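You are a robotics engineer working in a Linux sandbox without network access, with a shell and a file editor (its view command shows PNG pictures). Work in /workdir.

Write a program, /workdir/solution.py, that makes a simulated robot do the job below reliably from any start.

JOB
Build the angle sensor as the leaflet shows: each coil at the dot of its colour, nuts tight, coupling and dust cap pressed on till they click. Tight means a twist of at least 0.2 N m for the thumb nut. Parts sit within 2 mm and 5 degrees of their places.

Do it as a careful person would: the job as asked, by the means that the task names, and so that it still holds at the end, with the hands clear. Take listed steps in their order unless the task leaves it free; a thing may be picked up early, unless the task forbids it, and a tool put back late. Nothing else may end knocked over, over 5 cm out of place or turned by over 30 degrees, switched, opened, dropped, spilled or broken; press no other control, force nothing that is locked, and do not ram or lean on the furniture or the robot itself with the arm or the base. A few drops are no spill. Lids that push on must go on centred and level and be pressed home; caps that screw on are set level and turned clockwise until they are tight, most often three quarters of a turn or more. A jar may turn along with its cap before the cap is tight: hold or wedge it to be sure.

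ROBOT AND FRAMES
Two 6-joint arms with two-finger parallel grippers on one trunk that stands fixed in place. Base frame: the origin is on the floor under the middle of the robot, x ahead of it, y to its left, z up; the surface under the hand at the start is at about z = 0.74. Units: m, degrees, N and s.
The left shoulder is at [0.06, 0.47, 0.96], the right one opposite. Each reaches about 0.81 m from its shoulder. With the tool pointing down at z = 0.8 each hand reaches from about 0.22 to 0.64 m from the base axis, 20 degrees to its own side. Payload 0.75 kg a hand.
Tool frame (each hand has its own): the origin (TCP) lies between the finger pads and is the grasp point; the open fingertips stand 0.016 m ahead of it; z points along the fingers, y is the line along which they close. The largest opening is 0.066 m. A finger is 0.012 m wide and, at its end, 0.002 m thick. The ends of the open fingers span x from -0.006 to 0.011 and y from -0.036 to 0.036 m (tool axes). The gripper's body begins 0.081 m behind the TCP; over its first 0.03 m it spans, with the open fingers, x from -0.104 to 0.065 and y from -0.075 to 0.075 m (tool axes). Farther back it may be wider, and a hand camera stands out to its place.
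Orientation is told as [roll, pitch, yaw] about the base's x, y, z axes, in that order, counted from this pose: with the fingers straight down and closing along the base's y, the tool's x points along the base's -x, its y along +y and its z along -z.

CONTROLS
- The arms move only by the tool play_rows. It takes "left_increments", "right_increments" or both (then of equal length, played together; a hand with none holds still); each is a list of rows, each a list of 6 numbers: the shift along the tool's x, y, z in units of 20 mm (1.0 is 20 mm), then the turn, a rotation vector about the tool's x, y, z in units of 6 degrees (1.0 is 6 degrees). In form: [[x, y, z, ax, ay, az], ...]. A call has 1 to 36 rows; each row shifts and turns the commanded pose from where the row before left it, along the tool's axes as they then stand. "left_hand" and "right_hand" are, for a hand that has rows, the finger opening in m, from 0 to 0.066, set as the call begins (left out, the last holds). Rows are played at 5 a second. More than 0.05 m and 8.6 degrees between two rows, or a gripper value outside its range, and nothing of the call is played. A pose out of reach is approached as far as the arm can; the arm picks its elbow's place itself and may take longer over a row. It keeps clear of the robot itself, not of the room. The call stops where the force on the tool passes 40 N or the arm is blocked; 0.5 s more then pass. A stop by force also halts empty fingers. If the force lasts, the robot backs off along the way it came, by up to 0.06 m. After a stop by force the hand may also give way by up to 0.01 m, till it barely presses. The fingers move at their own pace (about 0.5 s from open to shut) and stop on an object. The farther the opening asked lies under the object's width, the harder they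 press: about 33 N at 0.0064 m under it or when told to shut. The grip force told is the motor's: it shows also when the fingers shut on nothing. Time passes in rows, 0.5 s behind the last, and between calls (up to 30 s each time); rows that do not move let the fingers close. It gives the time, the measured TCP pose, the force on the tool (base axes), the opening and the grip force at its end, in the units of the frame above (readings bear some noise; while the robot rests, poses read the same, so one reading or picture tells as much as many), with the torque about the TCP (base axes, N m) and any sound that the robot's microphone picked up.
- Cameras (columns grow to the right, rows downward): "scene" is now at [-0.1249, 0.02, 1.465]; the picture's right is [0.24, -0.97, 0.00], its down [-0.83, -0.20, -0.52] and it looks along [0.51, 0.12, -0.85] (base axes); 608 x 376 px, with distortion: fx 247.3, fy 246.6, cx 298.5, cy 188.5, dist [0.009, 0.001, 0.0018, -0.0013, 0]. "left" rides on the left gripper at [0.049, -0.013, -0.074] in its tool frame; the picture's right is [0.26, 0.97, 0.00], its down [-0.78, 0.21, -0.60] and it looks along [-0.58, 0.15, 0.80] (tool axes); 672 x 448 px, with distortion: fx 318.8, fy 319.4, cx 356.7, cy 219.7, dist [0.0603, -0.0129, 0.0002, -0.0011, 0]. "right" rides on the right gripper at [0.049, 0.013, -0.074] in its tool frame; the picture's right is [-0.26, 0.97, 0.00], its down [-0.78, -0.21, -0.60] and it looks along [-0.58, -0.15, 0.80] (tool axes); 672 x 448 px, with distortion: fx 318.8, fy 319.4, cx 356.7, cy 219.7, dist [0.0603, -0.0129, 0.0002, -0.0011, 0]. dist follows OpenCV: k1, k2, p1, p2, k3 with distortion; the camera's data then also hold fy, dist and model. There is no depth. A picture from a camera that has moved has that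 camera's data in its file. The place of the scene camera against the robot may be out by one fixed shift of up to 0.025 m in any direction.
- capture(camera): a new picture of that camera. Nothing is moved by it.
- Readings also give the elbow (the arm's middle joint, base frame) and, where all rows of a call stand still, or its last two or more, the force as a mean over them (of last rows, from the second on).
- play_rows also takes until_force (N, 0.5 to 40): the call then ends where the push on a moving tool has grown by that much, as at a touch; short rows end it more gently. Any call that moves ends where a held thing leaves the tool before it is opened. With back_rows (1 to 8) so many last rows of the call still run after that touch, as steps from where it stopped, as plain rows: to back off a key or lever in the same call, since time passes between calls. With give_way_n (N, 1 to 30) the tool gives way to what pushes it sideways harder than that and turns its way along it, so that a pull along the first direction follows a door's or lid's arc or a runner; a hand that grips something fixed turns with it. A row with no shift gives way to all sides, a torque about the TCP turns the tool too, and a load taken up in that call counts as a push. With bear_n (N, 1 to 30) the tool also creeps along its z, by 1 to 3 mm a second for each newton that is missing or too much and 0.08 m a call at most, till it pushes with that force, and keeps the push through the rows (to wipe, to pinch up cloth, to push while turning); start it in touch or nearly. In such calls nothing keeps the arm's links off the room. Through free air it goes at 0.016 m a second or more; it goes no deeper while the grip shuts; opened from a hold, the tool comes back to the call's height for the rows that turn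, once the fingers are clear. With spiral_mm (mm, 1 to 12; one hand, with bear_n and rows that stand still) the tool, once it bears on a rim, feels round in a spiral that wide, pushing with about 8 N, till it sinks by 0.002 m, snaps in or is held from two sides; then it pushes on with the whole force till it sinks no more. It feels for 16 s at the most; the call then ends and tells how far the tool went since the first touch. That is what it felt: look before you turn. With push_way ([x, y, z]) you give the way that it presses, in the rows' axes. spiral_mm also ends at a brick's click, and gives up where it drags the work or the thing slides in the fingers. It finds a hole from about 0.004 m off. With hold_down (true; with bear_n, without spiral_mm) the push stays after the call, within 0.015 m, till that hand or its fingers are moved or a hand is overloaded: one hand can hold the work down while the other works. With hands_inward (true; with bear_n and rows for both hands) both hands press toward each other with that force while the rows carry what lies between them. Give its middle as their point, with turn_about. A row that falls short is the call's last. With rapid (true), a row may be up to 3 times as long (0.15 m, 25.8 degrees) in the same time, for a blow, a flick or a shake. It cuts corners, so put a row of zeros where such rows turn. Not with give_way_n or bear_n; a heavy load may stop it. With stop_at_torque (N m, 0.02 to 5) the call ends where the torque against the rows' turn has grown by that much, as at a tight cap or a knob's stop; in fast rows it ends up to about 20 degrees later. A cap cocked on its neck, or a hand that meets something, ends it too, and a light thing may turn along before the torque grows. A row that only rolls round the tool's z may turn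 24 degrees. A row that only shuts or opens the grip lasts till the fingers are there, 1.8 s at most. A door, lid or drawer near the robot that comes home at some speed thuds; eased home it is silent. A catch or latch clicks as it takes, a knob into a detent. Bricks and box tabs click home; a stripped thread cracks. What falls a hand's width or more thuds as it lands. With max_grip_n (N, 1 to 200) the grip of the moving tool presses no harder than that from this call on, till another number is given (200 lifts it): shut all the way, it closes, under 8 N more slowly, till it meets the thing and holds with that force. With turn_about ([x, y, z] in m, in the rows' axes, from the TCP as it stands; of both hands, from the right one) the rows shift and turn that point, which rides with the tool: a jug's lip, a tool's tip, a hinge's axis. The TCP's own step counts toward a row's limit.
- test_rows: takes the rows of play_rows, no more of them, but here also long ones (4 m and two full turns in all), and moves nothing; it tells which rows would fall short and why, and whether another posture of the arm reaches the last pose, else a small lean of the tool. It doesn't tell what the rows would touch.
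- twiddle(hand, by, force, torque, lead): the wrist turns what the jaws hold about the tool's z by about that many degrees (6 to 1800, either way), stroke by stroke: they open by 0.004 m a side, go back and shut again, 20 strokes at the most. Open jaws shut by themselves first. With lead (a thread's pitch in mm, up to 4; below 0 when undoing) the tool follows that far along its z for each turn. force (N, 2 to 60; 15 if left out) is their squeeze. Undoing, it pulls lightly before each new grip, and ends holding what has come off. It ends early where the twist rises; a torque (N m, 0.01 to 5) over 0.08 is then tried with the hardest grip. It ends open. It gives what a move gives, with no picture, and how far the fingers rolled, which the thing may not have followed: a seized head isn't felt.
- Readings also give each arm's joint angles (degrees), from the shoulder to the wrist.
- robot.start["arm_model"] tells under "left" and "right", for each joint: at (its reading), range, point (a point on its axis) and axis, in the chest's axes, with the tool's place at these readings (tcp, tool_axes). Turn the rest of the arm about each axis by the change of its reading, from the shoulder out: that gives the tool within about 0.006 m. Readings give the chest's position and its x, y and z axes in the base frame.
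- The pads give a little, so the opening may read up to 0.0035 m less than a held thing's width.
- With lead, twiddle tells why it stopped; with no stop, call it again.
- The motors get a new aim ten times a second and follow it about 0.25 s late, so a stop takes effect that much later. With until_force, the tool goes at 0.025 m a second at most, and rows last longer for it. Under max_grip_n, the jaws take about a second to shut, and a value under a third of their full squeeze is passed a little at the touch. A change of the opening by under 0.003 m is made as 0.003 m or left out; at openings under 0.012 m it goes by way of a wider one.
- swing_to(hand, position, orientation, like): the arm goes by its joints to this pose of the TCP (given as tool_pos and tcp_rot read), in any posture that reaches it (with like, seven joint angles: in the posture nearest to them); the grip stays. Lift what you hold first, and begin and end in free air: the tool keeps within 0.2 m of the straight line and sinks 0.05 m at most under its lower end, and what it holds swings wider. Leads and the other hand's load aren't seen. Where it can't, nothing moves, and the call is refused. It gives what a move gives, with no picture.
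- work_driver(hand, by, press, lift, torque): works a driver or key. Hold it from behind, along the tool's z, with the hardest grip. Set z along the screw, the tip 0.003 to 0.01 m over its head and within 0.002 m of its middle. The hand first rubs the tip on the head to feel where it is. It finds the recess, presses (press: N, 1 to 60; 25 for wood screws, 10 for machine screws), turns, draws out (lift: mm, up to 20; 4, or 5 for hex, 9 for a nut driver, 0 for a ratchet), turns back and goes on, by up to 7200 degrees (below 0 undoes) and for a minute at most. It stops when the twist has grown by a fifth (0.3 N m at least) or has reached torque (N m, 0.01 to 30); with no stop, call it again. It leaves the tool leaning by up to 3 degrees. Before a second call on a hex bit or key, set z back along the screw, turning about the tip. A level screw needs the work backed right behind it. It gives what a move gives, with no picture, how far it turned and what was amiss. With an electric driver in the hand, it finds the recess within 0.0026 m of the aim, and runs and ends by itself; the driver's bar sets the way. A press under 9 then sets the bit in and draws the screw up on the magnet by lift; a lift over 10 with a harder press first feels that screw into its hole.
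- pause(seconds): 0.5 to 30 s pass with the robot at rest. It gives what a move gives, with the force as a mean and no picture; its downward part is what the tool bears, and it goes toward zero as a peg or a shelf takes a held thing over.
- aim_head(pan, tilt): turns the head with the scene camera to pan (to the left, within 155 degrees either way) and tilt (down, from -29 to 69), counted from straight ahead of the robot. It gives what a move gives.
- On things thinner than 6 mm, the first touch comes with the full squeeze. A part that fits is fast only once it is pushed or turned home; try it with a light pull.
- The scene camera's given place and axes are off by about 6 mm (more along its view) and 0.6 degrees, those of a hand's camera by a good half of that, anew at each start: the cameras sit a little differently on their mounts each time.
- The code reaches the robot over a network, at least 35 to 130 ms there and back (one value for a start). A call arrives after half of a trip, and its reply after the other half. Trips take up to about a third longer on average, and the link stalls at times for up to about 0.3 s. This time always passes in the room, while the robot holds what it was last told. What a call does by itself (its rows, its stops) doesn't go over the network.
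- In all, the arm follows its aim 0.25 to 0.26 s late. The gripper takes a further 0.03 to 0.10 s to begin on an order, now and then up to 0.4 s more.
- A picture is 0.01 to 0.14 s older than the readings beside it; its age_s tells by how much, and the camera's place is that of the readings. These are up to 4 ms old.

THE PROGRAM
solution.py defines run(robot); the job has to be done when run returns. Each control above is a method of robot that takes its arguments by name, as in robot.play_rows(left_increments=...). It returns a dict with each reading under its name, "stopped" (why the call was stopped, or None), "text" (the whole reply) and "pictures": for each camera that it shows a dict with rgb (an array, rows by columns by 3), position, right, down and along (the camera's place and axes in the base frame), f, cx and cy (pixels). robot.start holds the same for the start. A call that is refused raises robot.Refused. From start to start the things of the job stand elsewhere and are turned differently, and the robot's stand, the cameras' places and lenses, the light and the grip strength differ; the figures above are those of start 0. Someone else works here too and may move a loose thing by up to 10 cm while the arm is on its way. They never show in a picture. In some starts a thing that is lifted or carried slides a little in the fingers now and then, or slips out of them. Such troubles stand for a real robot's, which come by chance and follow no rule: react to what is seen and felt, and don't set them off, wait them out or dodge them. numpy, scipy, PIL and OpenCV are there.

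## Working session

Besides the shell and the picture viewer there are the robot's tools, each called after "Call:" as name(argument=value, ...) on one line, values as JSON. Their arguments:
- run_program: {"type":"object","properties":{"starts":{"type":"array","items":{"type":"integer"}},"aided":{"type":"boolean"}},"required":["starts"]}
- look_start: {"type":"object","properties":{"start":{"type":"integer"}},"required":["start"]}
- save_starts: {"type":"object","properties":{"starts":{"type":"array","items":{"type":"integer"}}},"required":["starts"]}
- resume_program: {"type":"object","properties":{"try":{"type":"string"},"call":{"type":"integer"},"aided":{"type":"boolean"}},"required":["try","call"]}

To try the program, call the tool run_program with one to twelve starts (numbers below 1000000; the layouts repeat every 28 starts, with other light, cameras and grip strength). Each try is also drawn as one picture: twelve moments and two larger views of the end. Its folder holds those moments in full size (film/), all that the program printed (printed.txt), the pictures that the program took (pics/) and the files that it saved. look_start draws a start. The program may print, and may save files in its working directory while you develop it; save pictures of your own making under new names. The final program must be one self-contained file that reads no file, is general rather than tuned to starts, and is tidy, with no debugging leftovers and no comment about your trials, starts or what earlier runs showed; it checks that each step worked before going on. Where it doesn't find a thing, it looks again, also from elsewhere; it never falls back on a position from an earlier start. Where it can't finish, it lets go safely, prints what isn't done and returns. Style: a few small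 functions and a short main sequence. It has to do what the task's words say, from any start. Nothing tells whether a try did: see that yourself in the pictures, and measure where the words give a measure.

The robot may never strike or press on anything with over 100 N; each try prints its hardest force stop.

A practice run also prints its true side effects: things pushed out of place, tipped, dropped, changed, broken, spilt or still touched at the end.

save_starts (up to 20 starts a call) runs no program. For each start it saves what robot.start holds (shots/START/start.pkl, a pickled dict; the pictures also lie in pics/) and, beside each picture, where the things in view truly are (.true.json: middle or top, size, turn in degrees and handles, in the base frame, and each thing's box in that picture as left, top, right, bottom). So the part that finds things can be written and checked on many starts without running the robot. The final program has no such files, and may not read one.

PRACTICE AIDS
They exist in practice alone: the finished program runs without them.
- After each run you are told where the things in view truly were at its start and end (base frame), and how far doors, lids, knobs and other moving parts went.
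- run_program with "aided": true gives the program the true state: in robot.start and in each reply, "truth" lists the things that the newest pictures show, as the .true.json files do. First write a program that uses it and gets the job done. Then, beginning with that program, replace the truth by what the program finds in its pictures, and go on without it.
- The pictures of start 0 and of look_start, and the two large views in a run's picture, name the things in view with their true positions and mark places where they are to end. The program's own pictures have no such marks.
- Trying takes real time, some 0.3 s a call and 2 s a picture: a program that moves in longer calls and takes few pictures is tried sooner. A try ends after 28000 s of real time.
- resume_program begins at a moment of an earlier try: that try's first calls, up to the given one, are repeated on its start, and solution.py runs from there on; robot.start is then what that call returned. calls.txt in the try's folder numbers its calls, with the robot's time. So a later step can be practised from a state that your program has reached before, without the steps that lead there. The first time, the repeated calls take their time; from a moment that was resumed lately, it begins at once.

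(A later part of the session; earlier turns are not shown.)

```bash
cd /workdir && cat src/d_models.py src/e_bench.py
```

```text
# ---------------------------------------------------------------- the sensor and its parts (mm)

TABLE, BASE_TOP = 0.74, 0.76
CORES = [polar(40, 30 + 60 * k) for k in range(6)]
DOTS = [polar(60, 30 + 60 * k) for k in range(6)]
RODS = [polar(60, 120 * k) for k in range(3)]
ROD_HOLES = np.array([rod + (0,) for rod in RODS]) * MM
FIXTURE = (81.4, 104.6)
CORNERS = [(1, 1), (-1, 1), (-1, -1), (1, -1)]

BASE = Shape(
    [tube(69.3, -8.5, 0, edges="t"), tube(20.9, 0, 5.8, bore=16.5, edges="ti")]
    + [tube(4.75, 0, 22.5, at, edges="bs") for at in CORES] + [tube(3.53, 22.5, 24.85, at, edges="t") for at in CORES]
    + [tube(2.77, 0, 47, at, edges="s") for at in RODS] + [tube(3, 47, 57.4, at, edges="ts") for at in RODS]
    + [tube(4.32, -8.5, -5.74, (69.94 * a, 93.03 * b), edges="t") for a, b in CORNERS],
    [ring(3.26, 0.1, at) for at in DOTS],
    polygon([(FIXTURE[0] * a, FIXTURE[1] * b) for a, b in CORNERS], -8.5)
    + polygon([(-60.9 + 4.6 * a, 13.14 * b) for a, b in CORNERS], 0.1))

CONNECTOR = (-45, 0)


def dabs(radius, z, colours, at=(0, 0)):
    """Points on a circle (mm) and the colour classes in which they should show."""
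    return np.array([np.add(polar(radius, a), at).tolist() + [z] for a in range(0, 360, 30)]) * MM, colours


class Kind:
    """A sort of part, in mm. The fingertips take it at grip, where it is that wide. Its first dabs mark a patch
    of that radius by which it is spotted. lying is the height of its axis when it lies on its side, and clarity
    how well its edges show at best. mouth is the radius of a circle that only its underside has."""

    def __init__(self, name, count, shape, grip, width, paint, patch, lying=None, keyed=False, flips=False, clarity=1.0, mouth=None):
        self.name, self.count, self.shape, self.paint, self.keyed, self.flips = name, count, shape, paint, keyed, flips
        self.grip, self.width, self.patch, self.lying = np.array(grip) * MM, width * MM, patch * MM, lying and lying * MM
        self.height, self.clarity = float(shape.tubes[:, 3].max()), clarity
        self.long = not keyed and self.height > 2 * self.lying
        self.mouth = mouth and Shape([tube(mouth, 0, 1, edges="b")])
        self.turn_over = pose(shape.tubes[shape.tubes[:, 4].argmax(), 2:4].sum() * UP if mouth else self.height * UP, rot_y(np.pi))


COIL = Shape([tube(12, 0.1, 1.5, bore=5.3, edges="bj"), tube(11, 1.5, 24.5, bore=5.3, edges=""), tube(11.5, 7.1, 19),
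              tube(12, 24.5, 25.9, bore=5.3, edges="ti")])
COILS = {colour: Kind(name + " coil", 2, COIL, (0, 0, 18), 24, [dabs(9, 13, [colour])], 12, lying=12, flips=True)
         for name, colour in (("red", RED), ("yellow", YELLOW), ("blue", BLUE))}
BEARING = Kind("bearing", 2, Shape([tube(15.85, 0, 10, bore=6, edges="tbsi")], [ring(13.35, 10), ring(8.4, 10)]),
               (0, 0, 7), 32, [dabs(10.9, 10, [DARK, PALE])], 16, lying=16, flips=True)
SHAFT = Kind("magnet shaft", 1, Shape([tube(5.75, 0, 12, edges="bs"), tube(18.9, 12, 32), tube(5.8, 32, 68),
                                       tube(3.9, 68, 77.5, edges="s"), tube(3.1, 77.5, 79, edges="t")]),
             (0, 0, 52), 11.6, [dabs(14, 22, [DARK])], 17, lying=19, clarity=0.8)
STEM = [dabs(2, z, [PALE, DARK]) for z in (48, 56, 64, 72)]
SPACER = Kind("spacer", 3, Shape([tube(7.1, 0, 37.9, bore=3.15, edges="tbsij")]), (0, 0, 27), 14,
              [dabs(4, 19, [PALE]), dabs(4.5, 4, [PALE]), dabs(4.5, 34, [PALE])], 7, lying=7, flips=True)
BOARD = Kind("circuit board", 1, Shape([tube(68, 0, 1.9, bore=9.8, edges="ti"), tube(9, 1.9, 15, CONNECTOR), tube(6.8, 15, 26, CONNECTOR)],
                                       [ring(radius, 1.9, at) for at in RODS for radius in (3.25, 6.1)]),
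             CONNECTOR + (9,), 18, [dabs(25, 2, [GREEN]), dabs(4, 22, [DARK], CONNECTOR)], 68, keyed=True, clarity=0.9)
PLATE = Kind("end plate", 1, Shape([tube(70, 8, 12, bore=10, edges="tb"), tube(21, 12, 22, bore=17.1, edges="tbsi"),
                                    tube(21, 12, 15, bore=10.1, edges="i")] + [tube(6.5, 0, 8, at, edges="bs") for at in RODS],
                                   [ring(3.25, 12, at) for at in RODS] + [ring(10.15, 12, CONNECTOR)]),
             (0, 0, 17.5), 42, [dabs(29, 12, [PALE]), dabs(5, 10, [MAT, GREEN, DARK], CONNECTOR)], 70, keyed=True)
NUT = Kind("thumb nut", 3, Shape([tube(7, 0, 5, bore=3.45, edges="bj"), tube(12.9, 5, 13.4, bore=3.45, edges="bs"),
                                  tube(12.7, 13.4, 14, bore=3.45, edges="ti")]),
           (0, 0, 9.5), 26, [dabs(8, 10, [YELLOW]), dabs(8, 10, [YELLOW, ORANGE, GREEN])], 13, lying=13, mouth=7)
CAP = Kind("dust cap", 1, Shape([tube(10.4, 0, 13.7)], [ring(7, 0)]), (0, 0, 8), 21, [dabs(6, 7, [DARK])], 10, lying=10.4, mouth=7)
COUPLING = Kind("coupling", 1, Shape([tube(12.05, 0, 15.5)], [ring(4, 0)]), (0, 0, 9), 24, [dabs(7, 8, [ORANGE])], 12, lying=12, mouth=4)
KINDS = [BOARD, PLATE, SHAFT, *COILS.values(), BEARING, SPACER, NUT, COUPLING, CAP]


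class Part:
    def __init__(self, kind, place):
        self.kind, self.shape, self.pose = kind, kind.shape, place

    @property
    def middle(self):
        return carry(self.pose, self.shape.middle)


# ---------------------------------------------------------------- the bench: where things are and what is in the way

class Chart:
    """A grid over the table, rows along x and columns along y."""

    def __init__(self, pitch, x=(0.0, 0.96), y=(-0.72, 0.72)):
        self.pitch, self.corner = pitch, np.array([x[0], y[0]])
        self.xy = np.stack(np.meshgrid(np.arange(*x, pitch), np.arange(*y, pitch), indexing="ij"), -1)

    def points(self, z):
        return np.dstack([self.xy, np.full(self.xy.shape[:2], z)])

    def cells(self, points):
        index = np.clip(np.rint((points[..., :2] - self.corner) / self.pitch), 0, np.array(self.xy.shape[:2]) - 1).astype(int)
        return index[..., 0], index[..., 1]


CHART = Chart(3 * MM)
PLATFORM_EDGE, PLATFORM_TOP = 0.185, 0.836
COLUMN_RADIUS, COLUMN_TOP = 0.092, 0.92


def disc(diameter):
    """A round kernel for masks on the chart."""
    size = int(diameter / CHART.pitch / 2) * 2 + 1
    return cv2.getStructuringElement(cv2.MORPH_ELLIPSE, (size, size))


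def opened(mask, diameter):
    return cv2.morphologyEx(mask.astype(np.uint8), cv2.MORPH_OPEN, disc(diameter)) > 0


def grown(mask, by):
    return cv2.dilate(mask.astype(np.uint8), disc(2 * by)) > 0


def on_fixture(bench, points, margin=0.0):
    return (abs(carry(inv(bench.base), points)[..., :2]) < np.array(FIXTURE) * MM + margin).all(-1)


def footprint(part, margin):
    """The cells of the chart that a part covers."""
    near = np.linalg.norm(CHART.xy - part.middle[:2], axis=-1) < part.shape.size + margin
    if part.kind.long:
        near[near] = part.shape.gap(carry(inv(part.pose), CHART.points(part.middle[2])[near])) < margin
        near |= np.linalg.norm(CHART.xy - carry(part.pose, part.kind.paint[0][0].mean(0))[:2], axis=-1) < part.kind.patch + margin
    return near


def body_gap(points):
    """How far points keep from the robot's platform and from the columns on which its arms stand."""
    x, y, z = points.T
    platform = np.hypot(np.maximum(x - PLATFORM_EDGE, 0), np.maximum(z - PLATFORM_TOP, 0)) - 4 * MM
    column = np.linalg.norm([x - shoulder(-1)[0], abs(y) - shoulder(-1)[1], np.maximum(z - COLUMN_TOP, 0)], axis=0)
    return np.minimum(platform, column - COLUMN_RADIUS)


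def skyline(bench, covered, least_size):
    """Heights to keep above where something large covers the mat behind the work, as the leaning leaflet does."""
    solid = opened(covered & (CHART.xy[..., 0] > bench.base[0, 3]) & ~on_fixture(bench, CHART.points(TABLE), 0.015), 0.03)
    _, labels = cv2.connectedComponents(solid.astype(np.uint8))
    tall = grown(np.isin(labels, labels[opened(solid, least_size)]), 0.012)
    return TABLE + tall * np.minimum(0.05 + 1.6 * np.cumsum(tall, 0) * CHART.pitch, 0.28)


class Bench:
    def __init__(self, robot):
        self.robot = robot
        self.arms = [Arm(robot, name) for name in SIDES]
        self.base, self.sensor, self.sightings, self.dots = None, BASE, [], np.zeros((len(DOTS), BLUE + 1))
        self.parts, self.fitted, self.doubted, self.grip, self.shaft = [], [], [], None, None
        self.relief = np.full(CHART.xy.shape[:2], PLATFORM_TOP)
        self.top = self.bare = self.mat = self.dark = None
        self.chance = np.random.default_rng(0)

    def things(self, but=()):
        """Shapes and poses of the sensor as far as it is built, of its shaft while that leans, and of the loose parts."""
        return [(self.sensor, self.base)] + [(p.shape, p.pose) for p in [self.shaft] + self.parts if p and p not in but]

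    def hold(self, grip):
        self.grip, self.parts = grip, [part for part in self.parts if part is not grip.part]

    def headroom(self, place):
        """How far to lift a part from this pose before it can be carried off."""
        top = BASE_TOP + (0.08 if SHAFT in self.fitted else 0.058)
        return top + 0.012 - place[2, 3] if on_fixture(self, place[:3, 3]) else 0.05

    def gap(self, points, but=(), within=0.05):
        """How far sets of points (last but one axis) keep from everything on the bench, up to within."""
        flat = points.reshape(-1, 3)
        gaps = np.minimum(np.minimum(flat[:, 2] - self.relief[CHART.cells(flat)], body_gap(flat)), within)
        low = np.flatnonzero(flat[:, 2] < BASE_TOP + 0.09 + within)
        some = flat[low]
        least, most = some.min(0, initial=9) - within, some.max(0, initial=-9) + within
        for shape, place in self.things(but):
            middle = carry(place, shape.middle)
            if ((middle + shape.size > least) & (middle - shape.size < most)).all():
                near = low[np.einsum("ij,ij->i", some - middle, some - middle) < (shape.size + within) ** 2]
                gaps[near] = np.minimum(gaps[near], shape.gap(carry(inv(place), flat[near])))
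        return gaps.reshape(points.shape[:-1]).min(-1)

    def pin_gap(self, tools, opening):
        """How far the fingers and the palm keep from the rods and the shaft's tip, which are too thin to be met by a cloud of points."""
        pins = [rod + (z,) for rod in RODS for z in range(55, 0, -5)] + [(0, 0, 77)] * (SHAFT in self.fitted)
        x, y, z = np.moveaxis((carry(self.base, np.array(pins) * MM) - tools[:, None, :3, 3]) @ tools[:, :3, :3], -1, 0)
        x0, x1, y0, y1 = (np.interp(-z, -FINGER[:, 0], column) for column in FINGER.T[1:])
        fingers = box_gap((x, abs(y) - opening / 2, z), ((x0, x1), (y0, y1), FINGER[[-1, 0], 0]))
        palm = np.interp(box_gap((x, y, z), PALM * MM), [-0.02, 2 * MM, 0.012, 1], [-0.02, -MM, 5 * MM, 1])
        return np.minimum(fingers - MM, palm).min(1)

    def clearance(self, tools, cloud, but=(), within=0.05):
        """For each of a stack of tool poses, the gap of a cloud of points that rides with the tool and begins at a fingertip."""
        tools = np.asarray(tools)
        points = cloud @ np.swapaxes(tools[:, :3, :3], 1, 2) + tools[:, None, :3, 3]
        gaps = np.concatenate([self.gap(points[k:k + 12], but, within) for k in range(0, len(points), 12)])
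        return np.minimum(gaps, self.pin_gap(tools, 2 * cloud[0, 1]))

    def way_out(self, arm, tool, cloud):
        """Poses straight above the tool, from itself up to where it has plenty of room."""
        tools = np.array([shifted(tool, height * UP) for height in np.arange(0, 0.07, 0.012)])
        roomy = (self.clearance(tools, cloud, within=0.02) > 0.01) | (np.roll(arm.room(tools), -1) < -DEG)
        return list(tools[:np.argmax(np.r_[roomy[:-1], True]) + 1])

    def travel(self, arm, tool, **options):
        """Takes the tool to a pose in free air, arching over what lies between."""
        cloud = gripper_points(arm.side, options.get("opening", arm.width))[::2]
        if self.grip and self.grip.arm is arm:
            cloud = np.vstack([cloud, self.grip.on_tool(self.grip.part.shape.points[::3])])
        up, down = (self.way_out(arm, end, cloud) for end in (tool_pose(arm.side, arm.goal), tool))
        start, end, best = joints_for(arm.side, up[-1]), joints_for(arm.side, down[-1]), None
        for arch in np.array([0, 4, 8, 14, 22, 32]) * DEG:
            def at(t):
                return tool_pose(arm.side, start + t * (end - start) - [0, arch * np.sin(np.pi * t), 0, 0, 0, 0])
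            probes = [at(t) for t in np.linspace(0, 1, 25)]
            gaps = self.clearance(probes, cloud)
            merit = min((gaps - min(gaps[0], gaps[-1], 0.03)).min(), -0.003) - 0.001 * arch
            if best is None or merit > best[0]:
                steps = abs(np.array([step_between(a, b) for a, b in zip(probes, probes[1:])]))
                count = max(np.linalg.norm(steps[:, :3], axis=1).sum() / 0.032, np.linalg.norm(steps[:, 3:], axis=1).sum() / (6 * DEG))
                t = np.linspace(0, 1, int(count) + 2)[1:]
                best = merit, [at(k) for k in t - 0.04 * np.sin(2 * np.pi * t)]
            if merit > -0.004:
                break
        note("travel", len(up), len(down), best[0] / MM)
        arm.glide(up[1:] + best[1], **options)
        if down[1:]:
            arm.glide(down[::-1])

    def park(self, arm):
        if np.linalg.norm(arm.tool[:3, 3] - parked(arm)[:3, 3]) > 0.03:
            self.travel(arm, parked(arm))

    def make_way(self, arm):
        for other in self.arms:
            if other is not arm:
                self.park(other)


def parked(arm):
    return pose([0.28, -0.46 * arm.side, 1.02], DOWN)


def tool_axes(heading, tilt, roll=0.0):
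    """Tool axes with the fingers leaning from straight down toward a heading."""
    angles = np.stack(np.broadcast_arrays(heading, -np.asarray(tilt), roll), -1)
    return Rotation.from_euler("ZYZ", angles.reshape(-1, 3)).as_matrix() @ DOWN


def stack(places, axes):
    out = np.tile(np.eye(4), (len(axes), 1, 1))
    out[:, :3, :3], out[:, :3, 3] = axes, places
    return out


def heading_to(arm, point):
    way = np.asarray(point)[..., :2] - shoulder(arm.side)[:2]
    return np.arctan2(way[..., 1], way[..., 0])


def viewpoints(bench, arm, target, distances, rolls=(0,), margin=0.03):
    """Safe tool poses from which the hand camera has the target in the clear part of its picture."""
    grid = np.meshgrid(np.arange(-75, 76, 25) * DEG, np.arange(-20, 51, 10) * DEG, np.array(rolls) * DEG, distances)
    swerve, tilt, roll, distance = (g.ravel() for g in grid)
    axes = tool_axes(heading_to(arm, target) + swerve, tilt, roll)
    ahead = carry(arm.mount, np.outer(distance, unit(np.array([0, -0.29, 1]))))
    tools = stack(target - (axes @ ahead[..., None])[..., 0], axes)
    tools = tools[arm.room(tools) > 2 * DEG]
    return tools[bench.clearance(tools, gripper_points(arm.side, OPEN)[::3]) > margin] if len(tools) else tools


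# ---------------------------------------------------------------- finding the base and calibrating the arms

def find_fixture(view):
    """A rough pose of the base, from the blue plate that shows round it, and how well that fits."""
    pixels = view.pixels(CHART.points(BASE_TOP - 5 * MM))
    red, green, blue = np.moveaxis(view.sample(view.rgb, pixels) + 12.0, -1, 0)
    blueness = np.clip(np.log(blue / np.maximum(red, green)) / 0.1 - 1, -1, 1)
    blueness *= view.shows(pixels)
    offsets = np.stack(np.mgrid[-50:51, -50:51], -1) * CHART.pitch / MM
    best = (-np.inf,)
    for yaw in np.arange(-90, 90, 4) * DEG:
        beyond = (abs(offsets @ rot_z(yaw)[:2, :2]) - FIXTURE).max(-1)
        blue_part = (beyond < 0) & (np.linalg.norm(offsets, axis=-1) > 70)
        rest = (beyond < 18) & ~blue_part
        match = cv2.filter2D(blueness.astype(np.float32), -1, (blue_part / blue_part.sum() - rest / rest.sum()) / 2)
        cell = np.unravel_index(match.argmax(), match.shape)
        best = max(best, (match[cell], yaw, cell))
    return pose(np.r_[CHART.xy[best[2]], BASE_TOP], rot_z(best[1])), best[0]


def sight_base(bench, arm):
    """Looks at the base with a camera whose pose is still uncertain and notes what it sees."""
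    view = arm.look()
    rough, _ = find_fixture(view)
    guesses = [rough @ pose(axes=rot_z(a * DEG)) for a in (0, -4, 4, 180, 176, 184)]
    if any(s[0] is arm for s in bench.sightings):
        guesses = [bench.base] + guesses
    best = None
    for guess in guesses:
        fit = search_shape(view, BASE, guess, spread_of(12, 4, lever=guess[:3, 3] - view.camera[:3, 3]), reach=22, count=2,
                           reaches=(8, 6, 4, 3, 3, 2, 2, 1.5))
        if best is None or fit.score > best.score:
            best = fit
        if best.score > 0.55 and bench.sightings:
            break
    log("base", view, arm, fit=best)
    if best.score > 0.36 and best.count > 250:
        noise = np.linalg.inv(best.information) + spread_of(0.2, 0.05)
        bench.sightings.append((arm, view.read_joints, inv(view.camera) @ best.pose, np.linalg.cholesky(np.linalg.inv(noise)).T))
        if len(bench.sightings) == 1:
            bench.base = best.pose
        colours = view.colours(carry(best.pose, np.c_[DOTS, np.zeros(len(DOTS))] * MM))
        bench.dots += colours[:, None] == np.arange(BLUE + 1)
        calibrate(bench)


def calibrate(bench):
    """Finds the base's pose, the joints' offsets and the cameras' mounts that explain all sightings."""
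    sigma = np.tile(np.r_[np.array([1, 1, 1, 2.5, 2.5, 3]) * DEG, [2.2 * MM] * 3, [0.35 * DEG] * 3], 2)
    first = pose(np.r_[bench.base[:2, 3], BASE_TOP], rot_z(yaw_of(bench.base)))

    def adopt(x):
        bench.base = nudged(first, np.array([x[0], x[1], 0, 0, 0, x[2]]) * 0.01)
        for arm, values in zip(bench.arms, (x[3:] * sigma).reshape(2, 12)):
            arm.goal = arm.goal + values[:6] - arm.offsets
            arm.offsets, arm.mount = values[:6], nudged(arm.nominal_mount, values[6:])

    def misfit(x):
        adopt(x)
        return np.concatenate([x[3:]] + [
            weight @ step_between(bench.base, tool_pose(arm.side, joints + arm.offsets) @ arm.mount @ seen)
            for arm, joints, seen, weight in bench.sightings])

    now = np.concatenate([np.r_[arm.offsets, step_between(arm.nominal_mount, arm.mount)] for arm in bench.arms])
    adopt(least_squares(misfit, np.r_[0, 0, 0, now / sigma], loss="soft_l1", f_scale=2, max_nfev=25).x)


def overview(bench):
    """Finds the base roughly with the head camera, and what stands tall behind it."""
    found = []
    for pan, tilt in ((0, 50), (0, 40), (25, 50), (-25, 50)):
        bench.robot.aim_head(pan=pan, tilt=tilt)
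        picture = bench.robot.capture(camera="scene")["pictures"]["scene"]
        view = View(picture, camera_pose(picture))
        found.append(find_fixture(view) + (view,))
        log("scene", view, None, found=found[-1][:2])
        if found[-1][1] > 0.45:
            break
    bench.base, _, view = max(found, key=lambda f: f[1])
    bench.relief = np.maximum(PLATFORM_TOP, skyline(bench, view.colours(CHART.points(TABLE)) != MAT, 0.17))
    return view


def calibrate_arm(bench, arm):
    """Sights the base from postures that differ as much as they can."""
    tools = viewpoints(bench, arm, bench.base[:3, 3], (0.22, 0.27, 0.33, 0.39), (-140, -90, -45, 0, 45, 90, 140), 0.045)
    eyes = (tools @ arm.mount)[:, :3, 3] - bench.base[:3, 3]
    quality = unit(eyes)[:, 2] / np.linalg.norm(eyes, axis=1)
    joints = joints_for(arm.side, tools) * [3, 2, 2, 1.5, 1.5, 0.7]
    chosen = [np.argmax(quality * (1 - 0.3 * abs(joints[:, 5])))]
    while len(chosen) < 9:
        apart = np.linalg.norm(joints[:, None] - joints[chosen], axis=-1).min(1)
        chosen.append(np.argmax(apart * quality ** 2))
    for index in chosen[:1] + sorted(chosen[1:], key=lambda k: joints[k, 5]):
        bench.travel(arm, tools[index])
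        sight_base(bench, arm)
    bench.park(arm)


def find_base(bench):
    """Finds the base and calibrates both arms on it; returns the head camera's view, set right by the base."""
    for arm in bench.arms:
        arm.swing(parked(arm))
    view = overview(bench)
    rough = bench.base
    for arm in sorted(bench.arms, key=lambda a: np.linalg.norm(shoulder(a.side) - rough[:3, 3])):
        calibrate_arm(bench, arm)
    view.camera = shifted(view.camera, bench.base[:3, 3] - rough[:3, 3])
    bench.relief = np.maximum(PLATFORM_TOP, skyline(bench, view.colours(CHART.points(TABLE)) != MAT, 0.17))
    return view
```

```bash
cd /workdir && cat src/f_survey.py
```

```text
# ---------------------------------------------------------------- looking over the table

WORK_AREA = Chart(25 * MM, (0.2, 0.78), (-0.55, 0.62)).points(TABLE + 0.01).reshape(-1, 3)


def well_seen(arm, tools, points):
    """For each tool pose, which points the hand camera would show steeply and from near enough."""
    seen = []
    for camera in tools @ arm.mount:
        rays = points - camera[:3, 3]
        pixels = arm.lens.pixels(points, camera)
        clear = arm.lens.shows(pixels[:, None] + [(25, 25), (-25, 25), (0, -25)]).all(1)
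        seen.append(clear & (np.linalg.norm(rays, axis=1) < 0.42) & (unit(rays)[:, 2] < -0.68))
    return seen


def survey_poses(bench, points, wanted):
    """Arms and tool poses that between them show each point as often as is wanted."""
    options, covers = [], []
    for arm in bench.arms:
        grid = np.meshgrid(np.arange(-30, 91, 10) * DEG, np.arange(0.25, 0.7, 0.06), [0.95, 1.0], np.array([-15, 0, 15]) * DEG,
                           np.array([-30, 0, 30]) * DEG)
        heading, out, z, tilt, swerve = (g.ravel() for g in grid)
        heading, out = heading * arm.side + bench.chance.uniform(-5, 5) * DEG, out + bench.chance.uniform(-0.02, 0.02)
        places = shoulder(arm.side) * [1, 1, 0] + np.c_[out * np.cos(heading), out * np.sin(heading), z]
        tools = stack(places, tool_axes(heading + swerve, tilt))
        tools = tools[(arm.room(tools) > 2 * DEG) & (places[:, 0] > 0.22) & (places[:, 1] * arm.side < 0.1)]
        tools = tools[bench.clearance(tools, gripper_points(arm.side, OPEN)[::5]) > 0.04]
        options += [(arm, tool) for tool in tools]
        covers += well_seen(arm, tools, points)
    covers, eyes = np.array(covers, float), np.array([(tool @ arm.mount)[:3, 3] for arm, tool in options])
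    wanted, chosen = np.array(wanted, float), []
    while (covers @ wanted).max() > min(4, len(points) / 2):
        best = np.argmax(covers @ wanted)
        chosen.append(options[best])
        wanted = np.maximum(wanted - covers[best], 0)
        covers[np.linalg.norm(eyes - eyes[best], axis=1) < 0.05] = 0
    return sorted(chosen, key=lambda o: (o[0].side, heading_to(o[0], o[1][:3, 3]) * o[0].side))


def survey(bench, points, wanted):
    """Pictures from the hand cameras that show the points."""
    views = []
    for arm, tool in survey_poses(bench, points, wanted):
        bench.make_way(arm)
        bench.travel(arm, tool, opening=OPEN)
        views.append(arm.look())
        log("survey", views[-1], arm)
    return views


def hull(mask):
    outline = cv2.convexHull(cv2.findNonZero(mask.astype(np.uint8)))
    return cv2.fillConvexPoly(np.zeros(mask.shape, np.uint8), outline, 1) > 0


def work_top(bench, head_view):
    """The cells of the chart that belong to this table and do not lie under what stands at its back."""
    mat = head_view.colours(CHART.points(TABLE)) == MAT
    _, labels = cv2.connectedComponents(opened(mat, 0.015).astype(np.uint8))
    near = labels[on_fixture(bench, CHART.points(TABLE), 0.1) & (labels > 0)]
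    top = hull(labels == np.bincount(near).argmax())
    top |= np.roll(top, -12, 0) & (CHART.xy[..., 0] < 0.24)
    x, y = np.moveaxis(CHART.xy, -1, 0)
    return top & (bench.relief < 0.84) & (x > PLATFORM_EDGE) & (x < 0.8) & (abs(y) < 0.62)


# ---------------------------------------------------------------- finding the parts

SURE, FAIR, LIKELY = 0.7, 0.55, 0.33


def colour_shares(views, z):
    """For each colour class, the share of the pictures that show a cell of the chart in it at this height."""
    points = CHART.points(z)
    votes = np.zeros((BLUE + 1,) + points.shape[:2], np.float32)
    for view in views:
        rays = points - view.camera[:3, 3]
        near = np.nonzero(np.einsum("ijk,ijk->ij", rays, rays) < 2.4 * rays[..., 2] ** 2)
        colours = view.colours(points[near])
        votes[(colours,) + near] += (colours >= 0) * unit(rays[near])[:, 2] ** 2
    return votes / np.maximum(votes.sum(0), 1e-6)


def patches(shares, kind, allowed):
    """Places where a patch of the kind's colour and size stands out from what is round it, the clearest first."""
    span = int((kind.patch + 0.01) / CHART.pitch) + 1
    radius = np.hypot(*np.mgrid[-span:span + 1, -span:span + 1]) * CHART.pitch
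    inner, outer = radius < kind.patch, (radius > kind.patch + 0.003) & (radius < kind.patch + 0.01)
    contrast = cv2.filter2D(shares[kind.paint[0][1]].sum(0), -1, inner / inner.sum() - 0.85 * outer / outer.sum())
    peaks = (contrast == cv2.dilate(contrast, disc(2 * kind.patch + 0.006))) & (contrast > 0.22) & allowed
    return CHART.xy[peaks][np.argsort(-contrast[peaks])]


def paint_match(views, paint, places):
    """For each of a stack of poses, how well the pictures' colours agree with those of the dabs."""
    shares = []
    for points, colours in paint:
        world = points @ np.swapaxes(places[:, :3, :3], 1, 2) + places[:, None, :3, 3]
        seen = np.array([view.colours(world) for view in views])
        shares.append((np.isin(seen, colours).sum((0, 2)) + 0.5) / ((seen >= 0).sum((0, 2)) + 1))
    return np.mean(shares, 0)


def resting_poses(views, kind, xy, floor):
    """The ways in which a part may rest on a surface at this height with its patch at xy, where its colours fit."""
    if kind.keyed:
        flat = np.array([pose(np.r_[xy, floor + 0.006], rot_z(a)) for a in np.arange(0, 360, 5) * DEG])
        match = paint_match(views, kind.paint, flat)
        best = flat[np.argmax(match + np.roll(match, 1) + np.roll(match, -1))]
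        return [best @ pose([0, 0, z], rot_z(a * DEG)) for a in (0, -6, 6) for z in (0.003, -0.005)]
    patch = np.array([0, 0, kind.paint[0][0][0, 2]])
    ways = [(0, 0, patch[2] + 0.002)] + [(180, 0, kind.height - patch[2])] * (not kind.long and not kind.flips)
    ways += [(90, heading, kind.lying) for heading in range(0, 180 if kind.flips else 360, 20)]
    ways += [(19, heading, patch[2] + 0.003) for heading in range(0, 360, 72) if kind.height < 0.03]
    poses = np.array([pose(np.r_[xy, floor + z], rot_z(heading * DEG) @ rot_y(tilt * DEG)) @ pose(-patch) for tilt, heading, z in ways])
    match = paint_match(views, kind.paint, poses)
    return poses[match > match.max() - 0.3]


def best_views(views, point, radius, count=3):
    """The pictures that show most of what lies round the point, from near and from above."""
    rim = point + np.array([polar(radius, a) + (0,) for a in range(0, 360, 45)] + [(0, 0, 0.02)])
    rays = np.array([view.camera[:3, 3] for view in views]) - point
    shown = np.array([view.shows(view.pixels(rim)).mean() for view in views])
    merit = shown ** 3 * rays[:, 2] / (rays ** 2).sum(1)
    return [views[k] for k in np.argsort(-merit)[:count] if merit[k] > 0.35 * merit.max() and shown[k] > 0.5]


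def agreement(views, kind, place, others):
    """How well a part in this pose explains the pictures' edges and colours; a short part is likeliest upright.
    The shaft's stem mirrors the mat unless it lies."""
    edges = np.mean([fit_shape([view], kind.shape, place, spread_of(0.7, 0.5), others, (2, 1.5)).score for view in views])
    colours = min(1.0, paint_match(views, kind.paint, place[None])[0] / 0.6)
    if kind is SHAFT and abs(place[2, 2]) < 0.5:
        colours *= 0.5 + 0.7 * paint_match(views, STEM, place[None])[0]
    return edges * colours * (1 if kind.long or place[2, 2] > 0.8 or kind.flips and place[2, 2] < -0.8 else 0.8) / kind.clarity


def which_way_round(view, kind, place, others):
    """The pose, turned over if need be, so that its underside faces the camera only where the picture shows that."""
    facing = -unit(view.camera[:3, 3] - place[:3, 3]) @ place[:3, 2]
    if not kind.mouth or abs(facing) < 0.35:
        return place
    under, top = [place, place @ kind.turn_over][::1 if facing > 0 else -1]
    spread = spread_of(1, 4, lever=under[:3, 3] - carry(under, kind.grip))
    mouth = fit_shape([view], kind.mouth, fit_shape([view], kind.shape, under, spread, others).pose, spread_of(0.4, 0.3), others, (2, 1.5))
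    note("mouth", kind.name, float(mouth.score), mouth.count, float(facing))
    return place if mouth.count < 12 else under if mouth.score > 0.38 else top


def recognise(views, kind, xy, floor, others):
    """The pose in which a part of this kind explains the pictures best near xy, and how well it does."""
    views = best_views(views, np.r_[xy, floor + 0.01], kind.patch + 0.004)
    best, first = (0.0, None), 0.0
    for guess in resting_poses(views, kind, xy, floor) if views else ():
        spread = spread_of([5, 5, 4 if len(views) > 1 else 2], [7, 7, 10], lever=guess[:3, 3] - carry(guess, kind.shape.middle))
        start = search_shape(views[0], kind.shape, guess, spread, others, 8, 1, (9, 7, 5, 4, 3, 2) if kind.keyed else (4, 3, 2))
        first = max(first, start.score)
        if start.score < max(0.7 * first, 0.2):
            continue
        place = fit_shape(views, kind.shape, guess, spread, others, (4, 3, 2, 2), start.pose).pose
        score = agreement(views, kind, place, others)
        if score > best[0] and -0.005 < kind.shape.lowest(place) - floor < 0.016:
            best = score, place
        if best[0] > 0.78:
            break
    return best


def overlaps(part, bench):
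    """Whether a part would take up the same room as the sensor or another part; the board may overhang one."""
    def inside(one, shape, place):
        within = shape.gap(carry(inv(place) @ one.pose, one.kind.paint[0][0])) < 1.5 * MM
        return within.mean() > (0.6 if shape is BOARD.shape else 0)
    return any(inside(part, *thing) for thing in bench.things()) or any(inside(p, part.shape, part.pose) for p in bench.parts)


def missing(bench):
    """How many parts of each kind are neither fitted nor known to lie somewhere."""
    known = bench.fitted + [part.kind for part in bench.parts]
    return {kind: kind.count - known.count(kind) for kind in KINDS if kind.count > known.count(kind)}


def spot_parts(bench, views, allowed, floor):
    """What may be missing parts on a surface at this height, and how well each explains the pictures."""
    low, high, found = colour_shares(views, floor + 0.012), colour_shares(views, floor + 0.023), []
    for kind, count in missing(bench).items():
        for xy in patches(high if kind is SHAFT else low, kind, allowed)[:count + 14]:
            sure = [part for score, part in found if score > SURE]
            if sum(part.kind is kind for part in sure) >= count:
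                break
            others = bench.things() + [(part.shape, part.pose) for part in sure]
            if all(shape.gap(carry(inv(place), [np.r_[xy, floor + 0.01]]))[0] > 0 for shape, place in others):
                score, place = recognise(views, kind, xy, floor, others)
                if score < SURE:
                    score -= 0.12 * sum(other is kind and np.linalg.norm(xy - spot[:2]) < 0.02 for other, spot in bench.doubted)
                if score > LIKELY:
                    found.append((score, Part(kind, shifted(place, max(floor - MM - kind.shape.lowest(place), 0) * UP))))
    return found


def find_parts(bench, views):
    """Adds the missing parts that the pictures show to the bench; a doubtful one only when no surface has a better one."""
    def adopt(least):
        for score, part in sorted(found, key=lambda f: -f[0]):
            if score > least and part.kind in missing(bench) and not overlaps(part, bench):
                bench.parts.append(part)
                note_part(part, score)

    found = []
    for allowed, floor in floors(bench)[:2 if bench.bare is None else 3]:
        found += spot_parts(bench, views, allowed, floor) if missing(bench) else []
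        adopt(FAIR)
    adopt(LIKELY)


def find_on_rods(bench, views, kind):
    """Adds the board or the plate to the bench if it has come down over the shaft."""
    finds = [recognise(views, kind, bench.base[:2, 3], BASE_TOP + height, bench.things()) for height in (0.038, 0.05)]
    score, place = max(finds, key=lambda find: find[0])
    if score > LIKELY:
        bench.parts.append(Part(kind, place))
        note_part(bench.parts[-1], score)


def chart_mat(bench, views):
    """Where the mat shows and where something dark does; the table ends with the mat."""
    shares = colour_shares(views, TABLE + 0.002)
    seen = shares.sum(0) > 0.5
    bench.mat, bench.dark = np.where(seen, shares[MAT] > 0.25, bench.mat), np.where(seen, shares[DARK] > 0.4, bench.dark)
    if bench.bare is None:
        bench.top = hull(opened(bench.mat & grown(bench.top, 0.015), 0.015)) & (bench.relief < 0.84)


def chart_table(bench):
    """Heights of the mat, of the dark holders on it and of what stands behind them; and where the mat is bare."""
    under = np.any([footprint(part, 0.005 if part.kind.keyed else 0.002) for part in bench.parts] + [bench.mat & False], 0)
    holders = opened(~bench.mat & bench.dark & ~under, 0.007)
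    bench.relief = np.maximum(skyline(bench, ~bench.mat & ~grown(holders | under, 0.004), 0.06), TABLE + 0.008 * holders)
    bench.relief[on_fixture(bench, CHART.points(TABLE), 0.002)] = BASE_TOP - 0.008
    bench.relief[CHART.xy[..., 0] < PLATFORM_EDGE] = PLATFORM_TOP
    bench.bare = (bench.relief == TABLE) & (bench.mat | under & ~grown(holders, 0.01))
    for part in bench.parts:
        if part.kind.keyed and part.pose[2, 3] > TABLE + 3 * MM:
            bench.bare &= ~footprint(part, 0.008)


def floors(bench):
    """The surfaces on which a part may lie: their cells and heights."""
    points = CHART.points(TABLE)
    fixture, deck = on_fixture(bench, points), np.linalg.norm(CHART.xy - bench.base[:2, 3], axis=-1) < 0.069
    deck_height = 0.052 if PLATE in bench.fitted else 0.04 if BOARD in bench.fitted else 0.0
    return [(bench.top & ~fixture, TABLE), (fixture & ~deck, BASE_TOP - 0.008), (deck, BASE_TOP + deck_height)]


def search(bench, around=None, radius=0.13):
    """Looks for the missing parts, round a point or all over the table; more often where the mat is covered."""
    cells = CHART.cells(WORK_AREA)
    keep = bench.top[cells]
    if around is not None:
        keep &= np.linalg.norm(WORK_AREA[:, :2] - around[:2], axis=1) < radius
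    views = survey(bench, WORK_AREA[keep], (1 + (around is not None) + grown(~bench.mat, 0.015)[cells])[keep].clip(1, 2))
    chart_mat(bench, views)
    for part in list(bench.parts):
        showing = best_views(views, part.middle, part.kind.patch + 0.004)
        near = around is None or np.linalg.norm(part.middle[:2] - around[:2]) < radius
        if near and showing and paint_match(showing, part.kind.paint, part.pose[None])[0] < 0.3:
            bench.parts.remove(part)
    find_parts(bench, views)
    for kind in missing(bench):
        if kind.keyed and SHAFT in bench.fitted:
            find_on_rods(bench, views, kind)
    chart_table(bench)


def first_search(bench, head_view):
    bench.top = work_top(bench, head_view)
    bench.mat = head_view.colours(CHART.points(TABLE)) == MAT
    bench.dark = np.zeros_like(bench.mat)
    search(bench)
```

```bash
cd /workdir && cat src/g_plan.py
```

```text
# ---------------------------------------------------------------- choosing grasps

TILTS = np.r_[-165:-60:15, -60:60:5, 60:181:15] * DEG
HEADINGS = np.arange(0, 360, 7.5) * DEG
SLACK, LIFT = 4 * MM, 0.05
REGRASP, AWKWARD = 2.5, 12.0
ANCHORS = [(0.28, 0), (0.38, 0)] + [(x, way * y) for way in (1, -1) for x, y in ((0.33, 0.14), (0.33, 0.33), (0.47, 0.25))]
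Move = namedtuple("Move", "part arm hold place")


def backed(tools, distance):
    """The tool drawn back half along its fingers and half upward."""
    out = np.array(tools)
    out[..., :3, 3] += distance * unit(UP - out[..., :3, 2])
    return out


def lifted(tools, height):
    out = np.array(tools)
    out[..., 2, 3] += height
    return out


@functools.cache
def holds(kind):
    """Tool poses in the part's frame, by tilt and heading, and which of them keep the hand off the rest of the part."""
    tilt, heading = (g.ravel() for g in np.meshgrid(TILTS, HEADINGS, indexing="ij"))
    axes = tool_axes(heading, tilt)
    slant, from_below = np.arctan(np.tan(tilt)), np.outer(abs(tilt) > 91 * DEG, 2.5 * MM * UP)
    lean = np.clip(slant / (40 * DEG), -1, 1) * (abs(slant) < 61 * DEG) * (not kind.long)
    pinch = np.c_[4 + 2 * lean, 0 * lean, 12.8 - 0.5 * abs(lean)] * MM
    tools = stack(kind.grip - from_below - (axes @ pinch[..., None])[..., 0], axes).reshape(len(TILTS), -1, 4, 4)
    cloud = gripper_points(1, kind.width + 2 * SLACK)
    return tools, np.array([kind.shape.gap(carry(tool, cloud)).min() > MM for tool in tools[:, 0]])


def gap_cost(gap):
    return np.exp(np.minimum((2 - gap / MM) / 1.5, 6))


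def reach_costs(arm, tools, lift, weight):
    """How awkward tool poses are for the joints, and how far they lean."""
    costs = np.full(tools.shape[:-2], np.inf)
    steep = tools[..., 2, 2] < -0.49
    if steep.any():
        some = tools[steep]
        room = np.min([arm.room(way) for way in (lifted(some, -2 * MM), backed(some, 0.05), lifted(some, lift))], 0)
        lean, strain = 1 + some[:, 2, 2], 1.5 * np.exp(-abs(room) / (2.5 * DEG)) + 5 * (room < 0)
        strain += sum(2.5 * (abs(joints_for(arm.side, some) - snag).max(-1) < 15 * DEG) for snag in arm.snags)
        costs[steep] = np.where(room > -DEG, strain + weight * lean * (1 + 3 * lean), np.inf)
    return costs


def gape(kind):
    """The opening with which the hand looks at a part before it takes it; a large one would be hidden by the fingers."""
    return OPEN if kind.keyed or kind.long else kind.width + 2 * SLACK


def crowding(bench, arm, part, tools, lift):
    """How near the open hand comes to other things in these poses, on its way there and lifted from there."""
    near, wide = (gripper_points(arm.side, opening) for opening in (part.kind.width + 2 * SLACK, gape(part.kind)))
    ways = [(tools, near), (backed(tools, 0.02), near[::2]), (backed(tools, 0.05), wide[::3]),
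            (lifted(tools, lift / 2), near[::3]), (lifted(tools, lift), near[::5])]
    return gap_cost(np.min([bench.clearance(way, cloud, [part], 0.01) for way, cloud in ways], 0))


def hand_costs(bench, arm, part, tools, lift):
    costs = reach_costs(arm, tools, lift, 2)
    good = np.isfinite(costs)
    if good.any():
        costs[good] += crowding(bench, arm, part, tools[good], lift)
    return costs


class Station:
    """A pose in which a part is taken up or put down, and what each hold of each arm costs there.
    At first only the table is allowed for. The hand must be able to swing round the part by arc."""

    def __init__(self, bench, part, place, lift=LIFT, weight=2, arc=0.0):
        options, free = holds(part.kind)
        self.part, self.place, self.lift, self.arc, self.tools = part, place, lift, arc, place @ options
        self.reach = np.array([reach_costs(arm, self.tools, lift, weight) for arm in bench.arms])
        self.reach[:, ~free] = np.inf
        good = np.isfinite(self.reach).any(0)
        cloud = gripper_points(1, part.kind.width + 2 * SLACK)
        self.costs, self.checked = self.reach.copy(), [False, False]
        self.costs[:, good] += gap_cost((self.tools[good, 2, :3] @ cloud.T).min(1, initial=1) + self.tools[good, 2, 3] - TABLE)
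        self.sum_up()

    def check(self, bench, index):
        good = self.costs[index] < AWKWARD
        if good.any():
            self.costs[index][good] = self.reach[index][good] + crowding(bench, bench.arms[index], self.part, self.tools[good], self.lift)
        self.checked[index] = True
        self.sum_up()

    def sum_up(self):
        """A round part can be put down with any heading, so that only the tilt of a hold counts for it."""
        costs = maximum_filter1d(np.where(self.costs < AWKWARD, self.costs, 1e3), 1 + int(self.arc / HEADINGS[1]), mode="wrap")
        costs = costs + 0.3 * (TILTS < 0)[:, None]
        self.summary = (costs if self.part.kind.keyed else costs.min(2, keepdims=True)).astype(np.float32)


def hardship(bench, part, place):
    """What the easiest hold costs that takes the part up from this pose."""
    station = Station(bench, part, place)
    for index in range(len(bench.arms)):
        station.check(bench, index)
    return station.summary.min()


def shut_in(bench, part):
    """Whether the part lies where the finished sensor would leave the hands little room to take it."""
    if part.middle[0] < bench.base[0, 3]:
        return False
    later = copy.copy(bench)
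    later.sensor = bench.sensor.joined(PLATE.shape, 40 * MM * UP).joined(SHAFT.shape, MM * UP)
    return hardship(later, part, part.pose) > 3


def stances(part):
    """The poses that the part may be taken to have."""
    over = part.pose @ part.kind.turn_over
    return [place for place in [part.pose] + [over] * part.kind.flips if place[2, 2] > -0.5 or not part.kind.flips]


def elbow_room(bench, part):
    """For each cell of the chart, how far the mat round it is bare but for this part."""
    free = bench.bare & bench.top
    for other in bench.parts:
        if other is not part:
            free &= ~footprint(other, 0.004)
    return cv2.distanceTransform(free.astype(np.uint8), cv2.DIST_L2, 5) * CHART.pitch


def free_spots(bench, part):
    """Places on the bare mat with room for the part and the fingers."""
    room, plenty = elbow_room(bench, part), part.shape.size + (0.009 if part.kind.keyed else 0.025)
    spots = []
    for anchor in ANCHORS:
        merit = np.minimum(room, plenty) - 0.12 * np.linalg.norm(CHART.xy - anchor, axis=-1)
        cell = np.unravel_index(np.where(room > part.shape.size + 0.004, merit, -1).argmax(), room.shape)
        if room[cell] > part.shape.size + 0.004 and all(np.linalg.norm(CHART.xy[cell] - spot) > 0.03 for spot in spots):
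            spots.append(CHART.xy[cell])
    return spots


def rests(bench, part, lying):
    """Poses in which the part can be set down on the mat: upright, and on its side if asked for."""
    kind, yaws = part.kind, np.arange(0, 360, 30) * DEG
    ways = [pose(axes=rot_z(yaw)) for yaw in (yaws if kind.keyed else yaws[:1])]
    if lying and not kind.keyed:
        ways += [pose(kind.lying * UP, rot_z(yaw) @ rot_y(np.pi / 2)) @ pose(-kind.shape.middle) for yaw in yaws]
    return [shifted(way, np.r_[spot, TABLE]) for spot in free_spots(bench, part) for way in ways]


def easiest_route(bench, goal, starts, between, regrasp):
    """The cost of the easiest way from any start to the goal, and its first move."""
    stations = [goal] + starts + between
    while True:
        costs = np.array([station.summary.ravel() for station in stations])
        links = np.array([(costs + row).min(1) for row in costs]) + regrasp
        links[1:1 + len(starts)] = 1e4
        total, onward = dijkstra(links, indices=0, return_predecessors=True)
        path = [1 + np.argmin(total[1:1 + len(starts)])]
        if total[path[0]] > 500:
            return np.inf, None
        while path[-1]:
            path.append(onward[path[-1]])
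        legs = [(stations[a], stations[b], np.unravel_index((costs[a] + costs[b]).argmin(), goal.summary.shape))
                for a, b in zip(path, path[1:])]
        unchecked = [(station, way[0]) for a, b, way in legs for station in (a, b) if not station.checked[way[0]]]
        if not unchecked:
            break
        unchecked[0][0].check(bench, unchecked[0][1])
    start, end, (arm, tilt, heading) = legs[0]
    if not start.part.kind.keyed:
        heading = start.costs[arm, tilt].argmin()
    note("route", start.part.kind.name, len(legs), bench.arms[arm].name, total[path[0]] - regrasp, TILTS[tilt] / DEG, start.costs[arm, tilt, heading], end.summary[arm, tilt].min())
    return total[path[0]] - regrasp, (start, arm, inv(start.place) @ start.tools[tilt, heading], None if end is goal else end.place)


def plan(bench, parts, goal, regrasp):
    """The next move that brings one of these parts nearer the goal; its place is None if it leads to the goal."""
    starts = [Station(bench, part, place, bench.headroom(part.pose)) for part in parts for place in stances(part)]
    cost, first = easiest_route(bench, goal, starts, [], regrasp)
    if cost > regrasp + 1:
        lying = any(start.place[2, 2] < 0.7 for start in starts)
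        between = [Station(bench, parts[0], place) for place in rests(bench, parts[0], lying)]
        cost, first = easiest_route(bench, goal, starts, between, regrasp)
    if first is None:
        return None
    start, arm, hold, place = first
    start.part.pose = start.place
    return Move(start.part, bench.arms[arm], hold, place)


def turns_about(bench, grip, place, lift):
    """The place turned about the part's axis in even steps, and what it costs to bring the held part to each."""
    yaws = np.arange(0, 360, 360 if grip.part.kind.keyed else 4) * DEG
    places = np.array([place @ pose(axes=rot_z(yaw)) for yaw in yaws])
    return places, hand_costs(bench, grip.arm, grip.part, places @ grip.hold, lift)


def pressing_pose(bench, arm, part, point, openings, weight=5, headings=HEADINGS):
    """The cost of the squarest way to set the fingertips on a point, the tool's pose and the spot that touches.
    The hand has the first opening there and the second when it is drawn back."""
    tilt, heading = (g.ravel() for g in np.meshgrid(np.arange(-50, 51, 5) * DEG, headings))
    axes, tips = tool_axes(heading, tilt), (np.outer(np.sign(tilt), [5, 0, 0]) + [4, 0, 15.6]) * MM
    tools = stack(point - (axes @ tips[..., None])[..., 0], axes)
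    costs = reach_costs(arm, tools, 0.03, weight) + 0.05 * np.linalg.norm(axes - arm.tool[:3, :3], axis=(1, 2))
    good = np.isfinite(costs)
    if good.any():
        near, wide = (gripper_points(arm.side, opening) for opening in openings)
        ways = [(tools[good], near), (lifted(tools[good], 0.01), near[::2]), (backed(tools[good], 0.05), wide[::3])]
        costs[good] += gap_cost(np.min([bench.clearance(way, cloud, [part], 0.01) for way, cloud in ways], 0) - MM)
    best = costs.argmin()
    if headings is HEADINGS and costs[best] > 1.5:
        return pressing_pose(bench, arm, part, point, openings, weight, heading[best] + np.arange(-6, 6.1, 1.5) * DEG)
    return costs[best], tools[best], tips[best]


def drag_steps(bench, arm, part, tool, tip, step):
    """The tool's poses, for as long as there is room, as its tip draws the part on step by step and it swings to keep clear."""
    room = elbow_room(bench, part)
    rim = np.array([polar(part.kind.patch, a) + (0,) for a in range(0, 360, 10)])
    for middle in part.middle + np.outer(range(1, 19), step):
        axes = np.array([rot_z(swerve * DEG) @ tool[:3, :3] @ rot_y(tilt * DEG)
                         for swerve in (0, -3, 3, -6, 6) for tilt in (0, -2, 2)])
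        tools = stack(carry(tool, tip) + step - axes @ tip, axes)
        costs = reach_costs(arm, tools, 0.03, 0.5) + gap_cost(bench.clearance(tools, gripper_points(arm.side, 0.0), [part], 0.01))
        if costs.min() > 4 or room[CHART.cells(middle)] < part.kind.patch / 2 or bench.gap(middle + rim, [part], 0.01) < 3 * MM:
            return
        tool = tools[costs.argmin()]
        yield tool


def drag_way(bench, arm, part, tool, tip):
    """The tool's poses that best drag the part over the mat by its tip, and how hard the part is to take from there."""
    ways = [(None, np.inf)]
    for heading in range(0, 360, 12):
        step = np.r_[polar(4 * MM, heading), 0]
        tools = list(drag_steps(bench, arm, part, tool, tip, step))
        ways += [(tools[:count], hardship(bench, part, shifted(part.pose, count * step)) + 0.01 * count)
                 for count in (4, 8, 12, 17) if count < len(tools)]
    return min(ways, key=lambda way: way[1])
```

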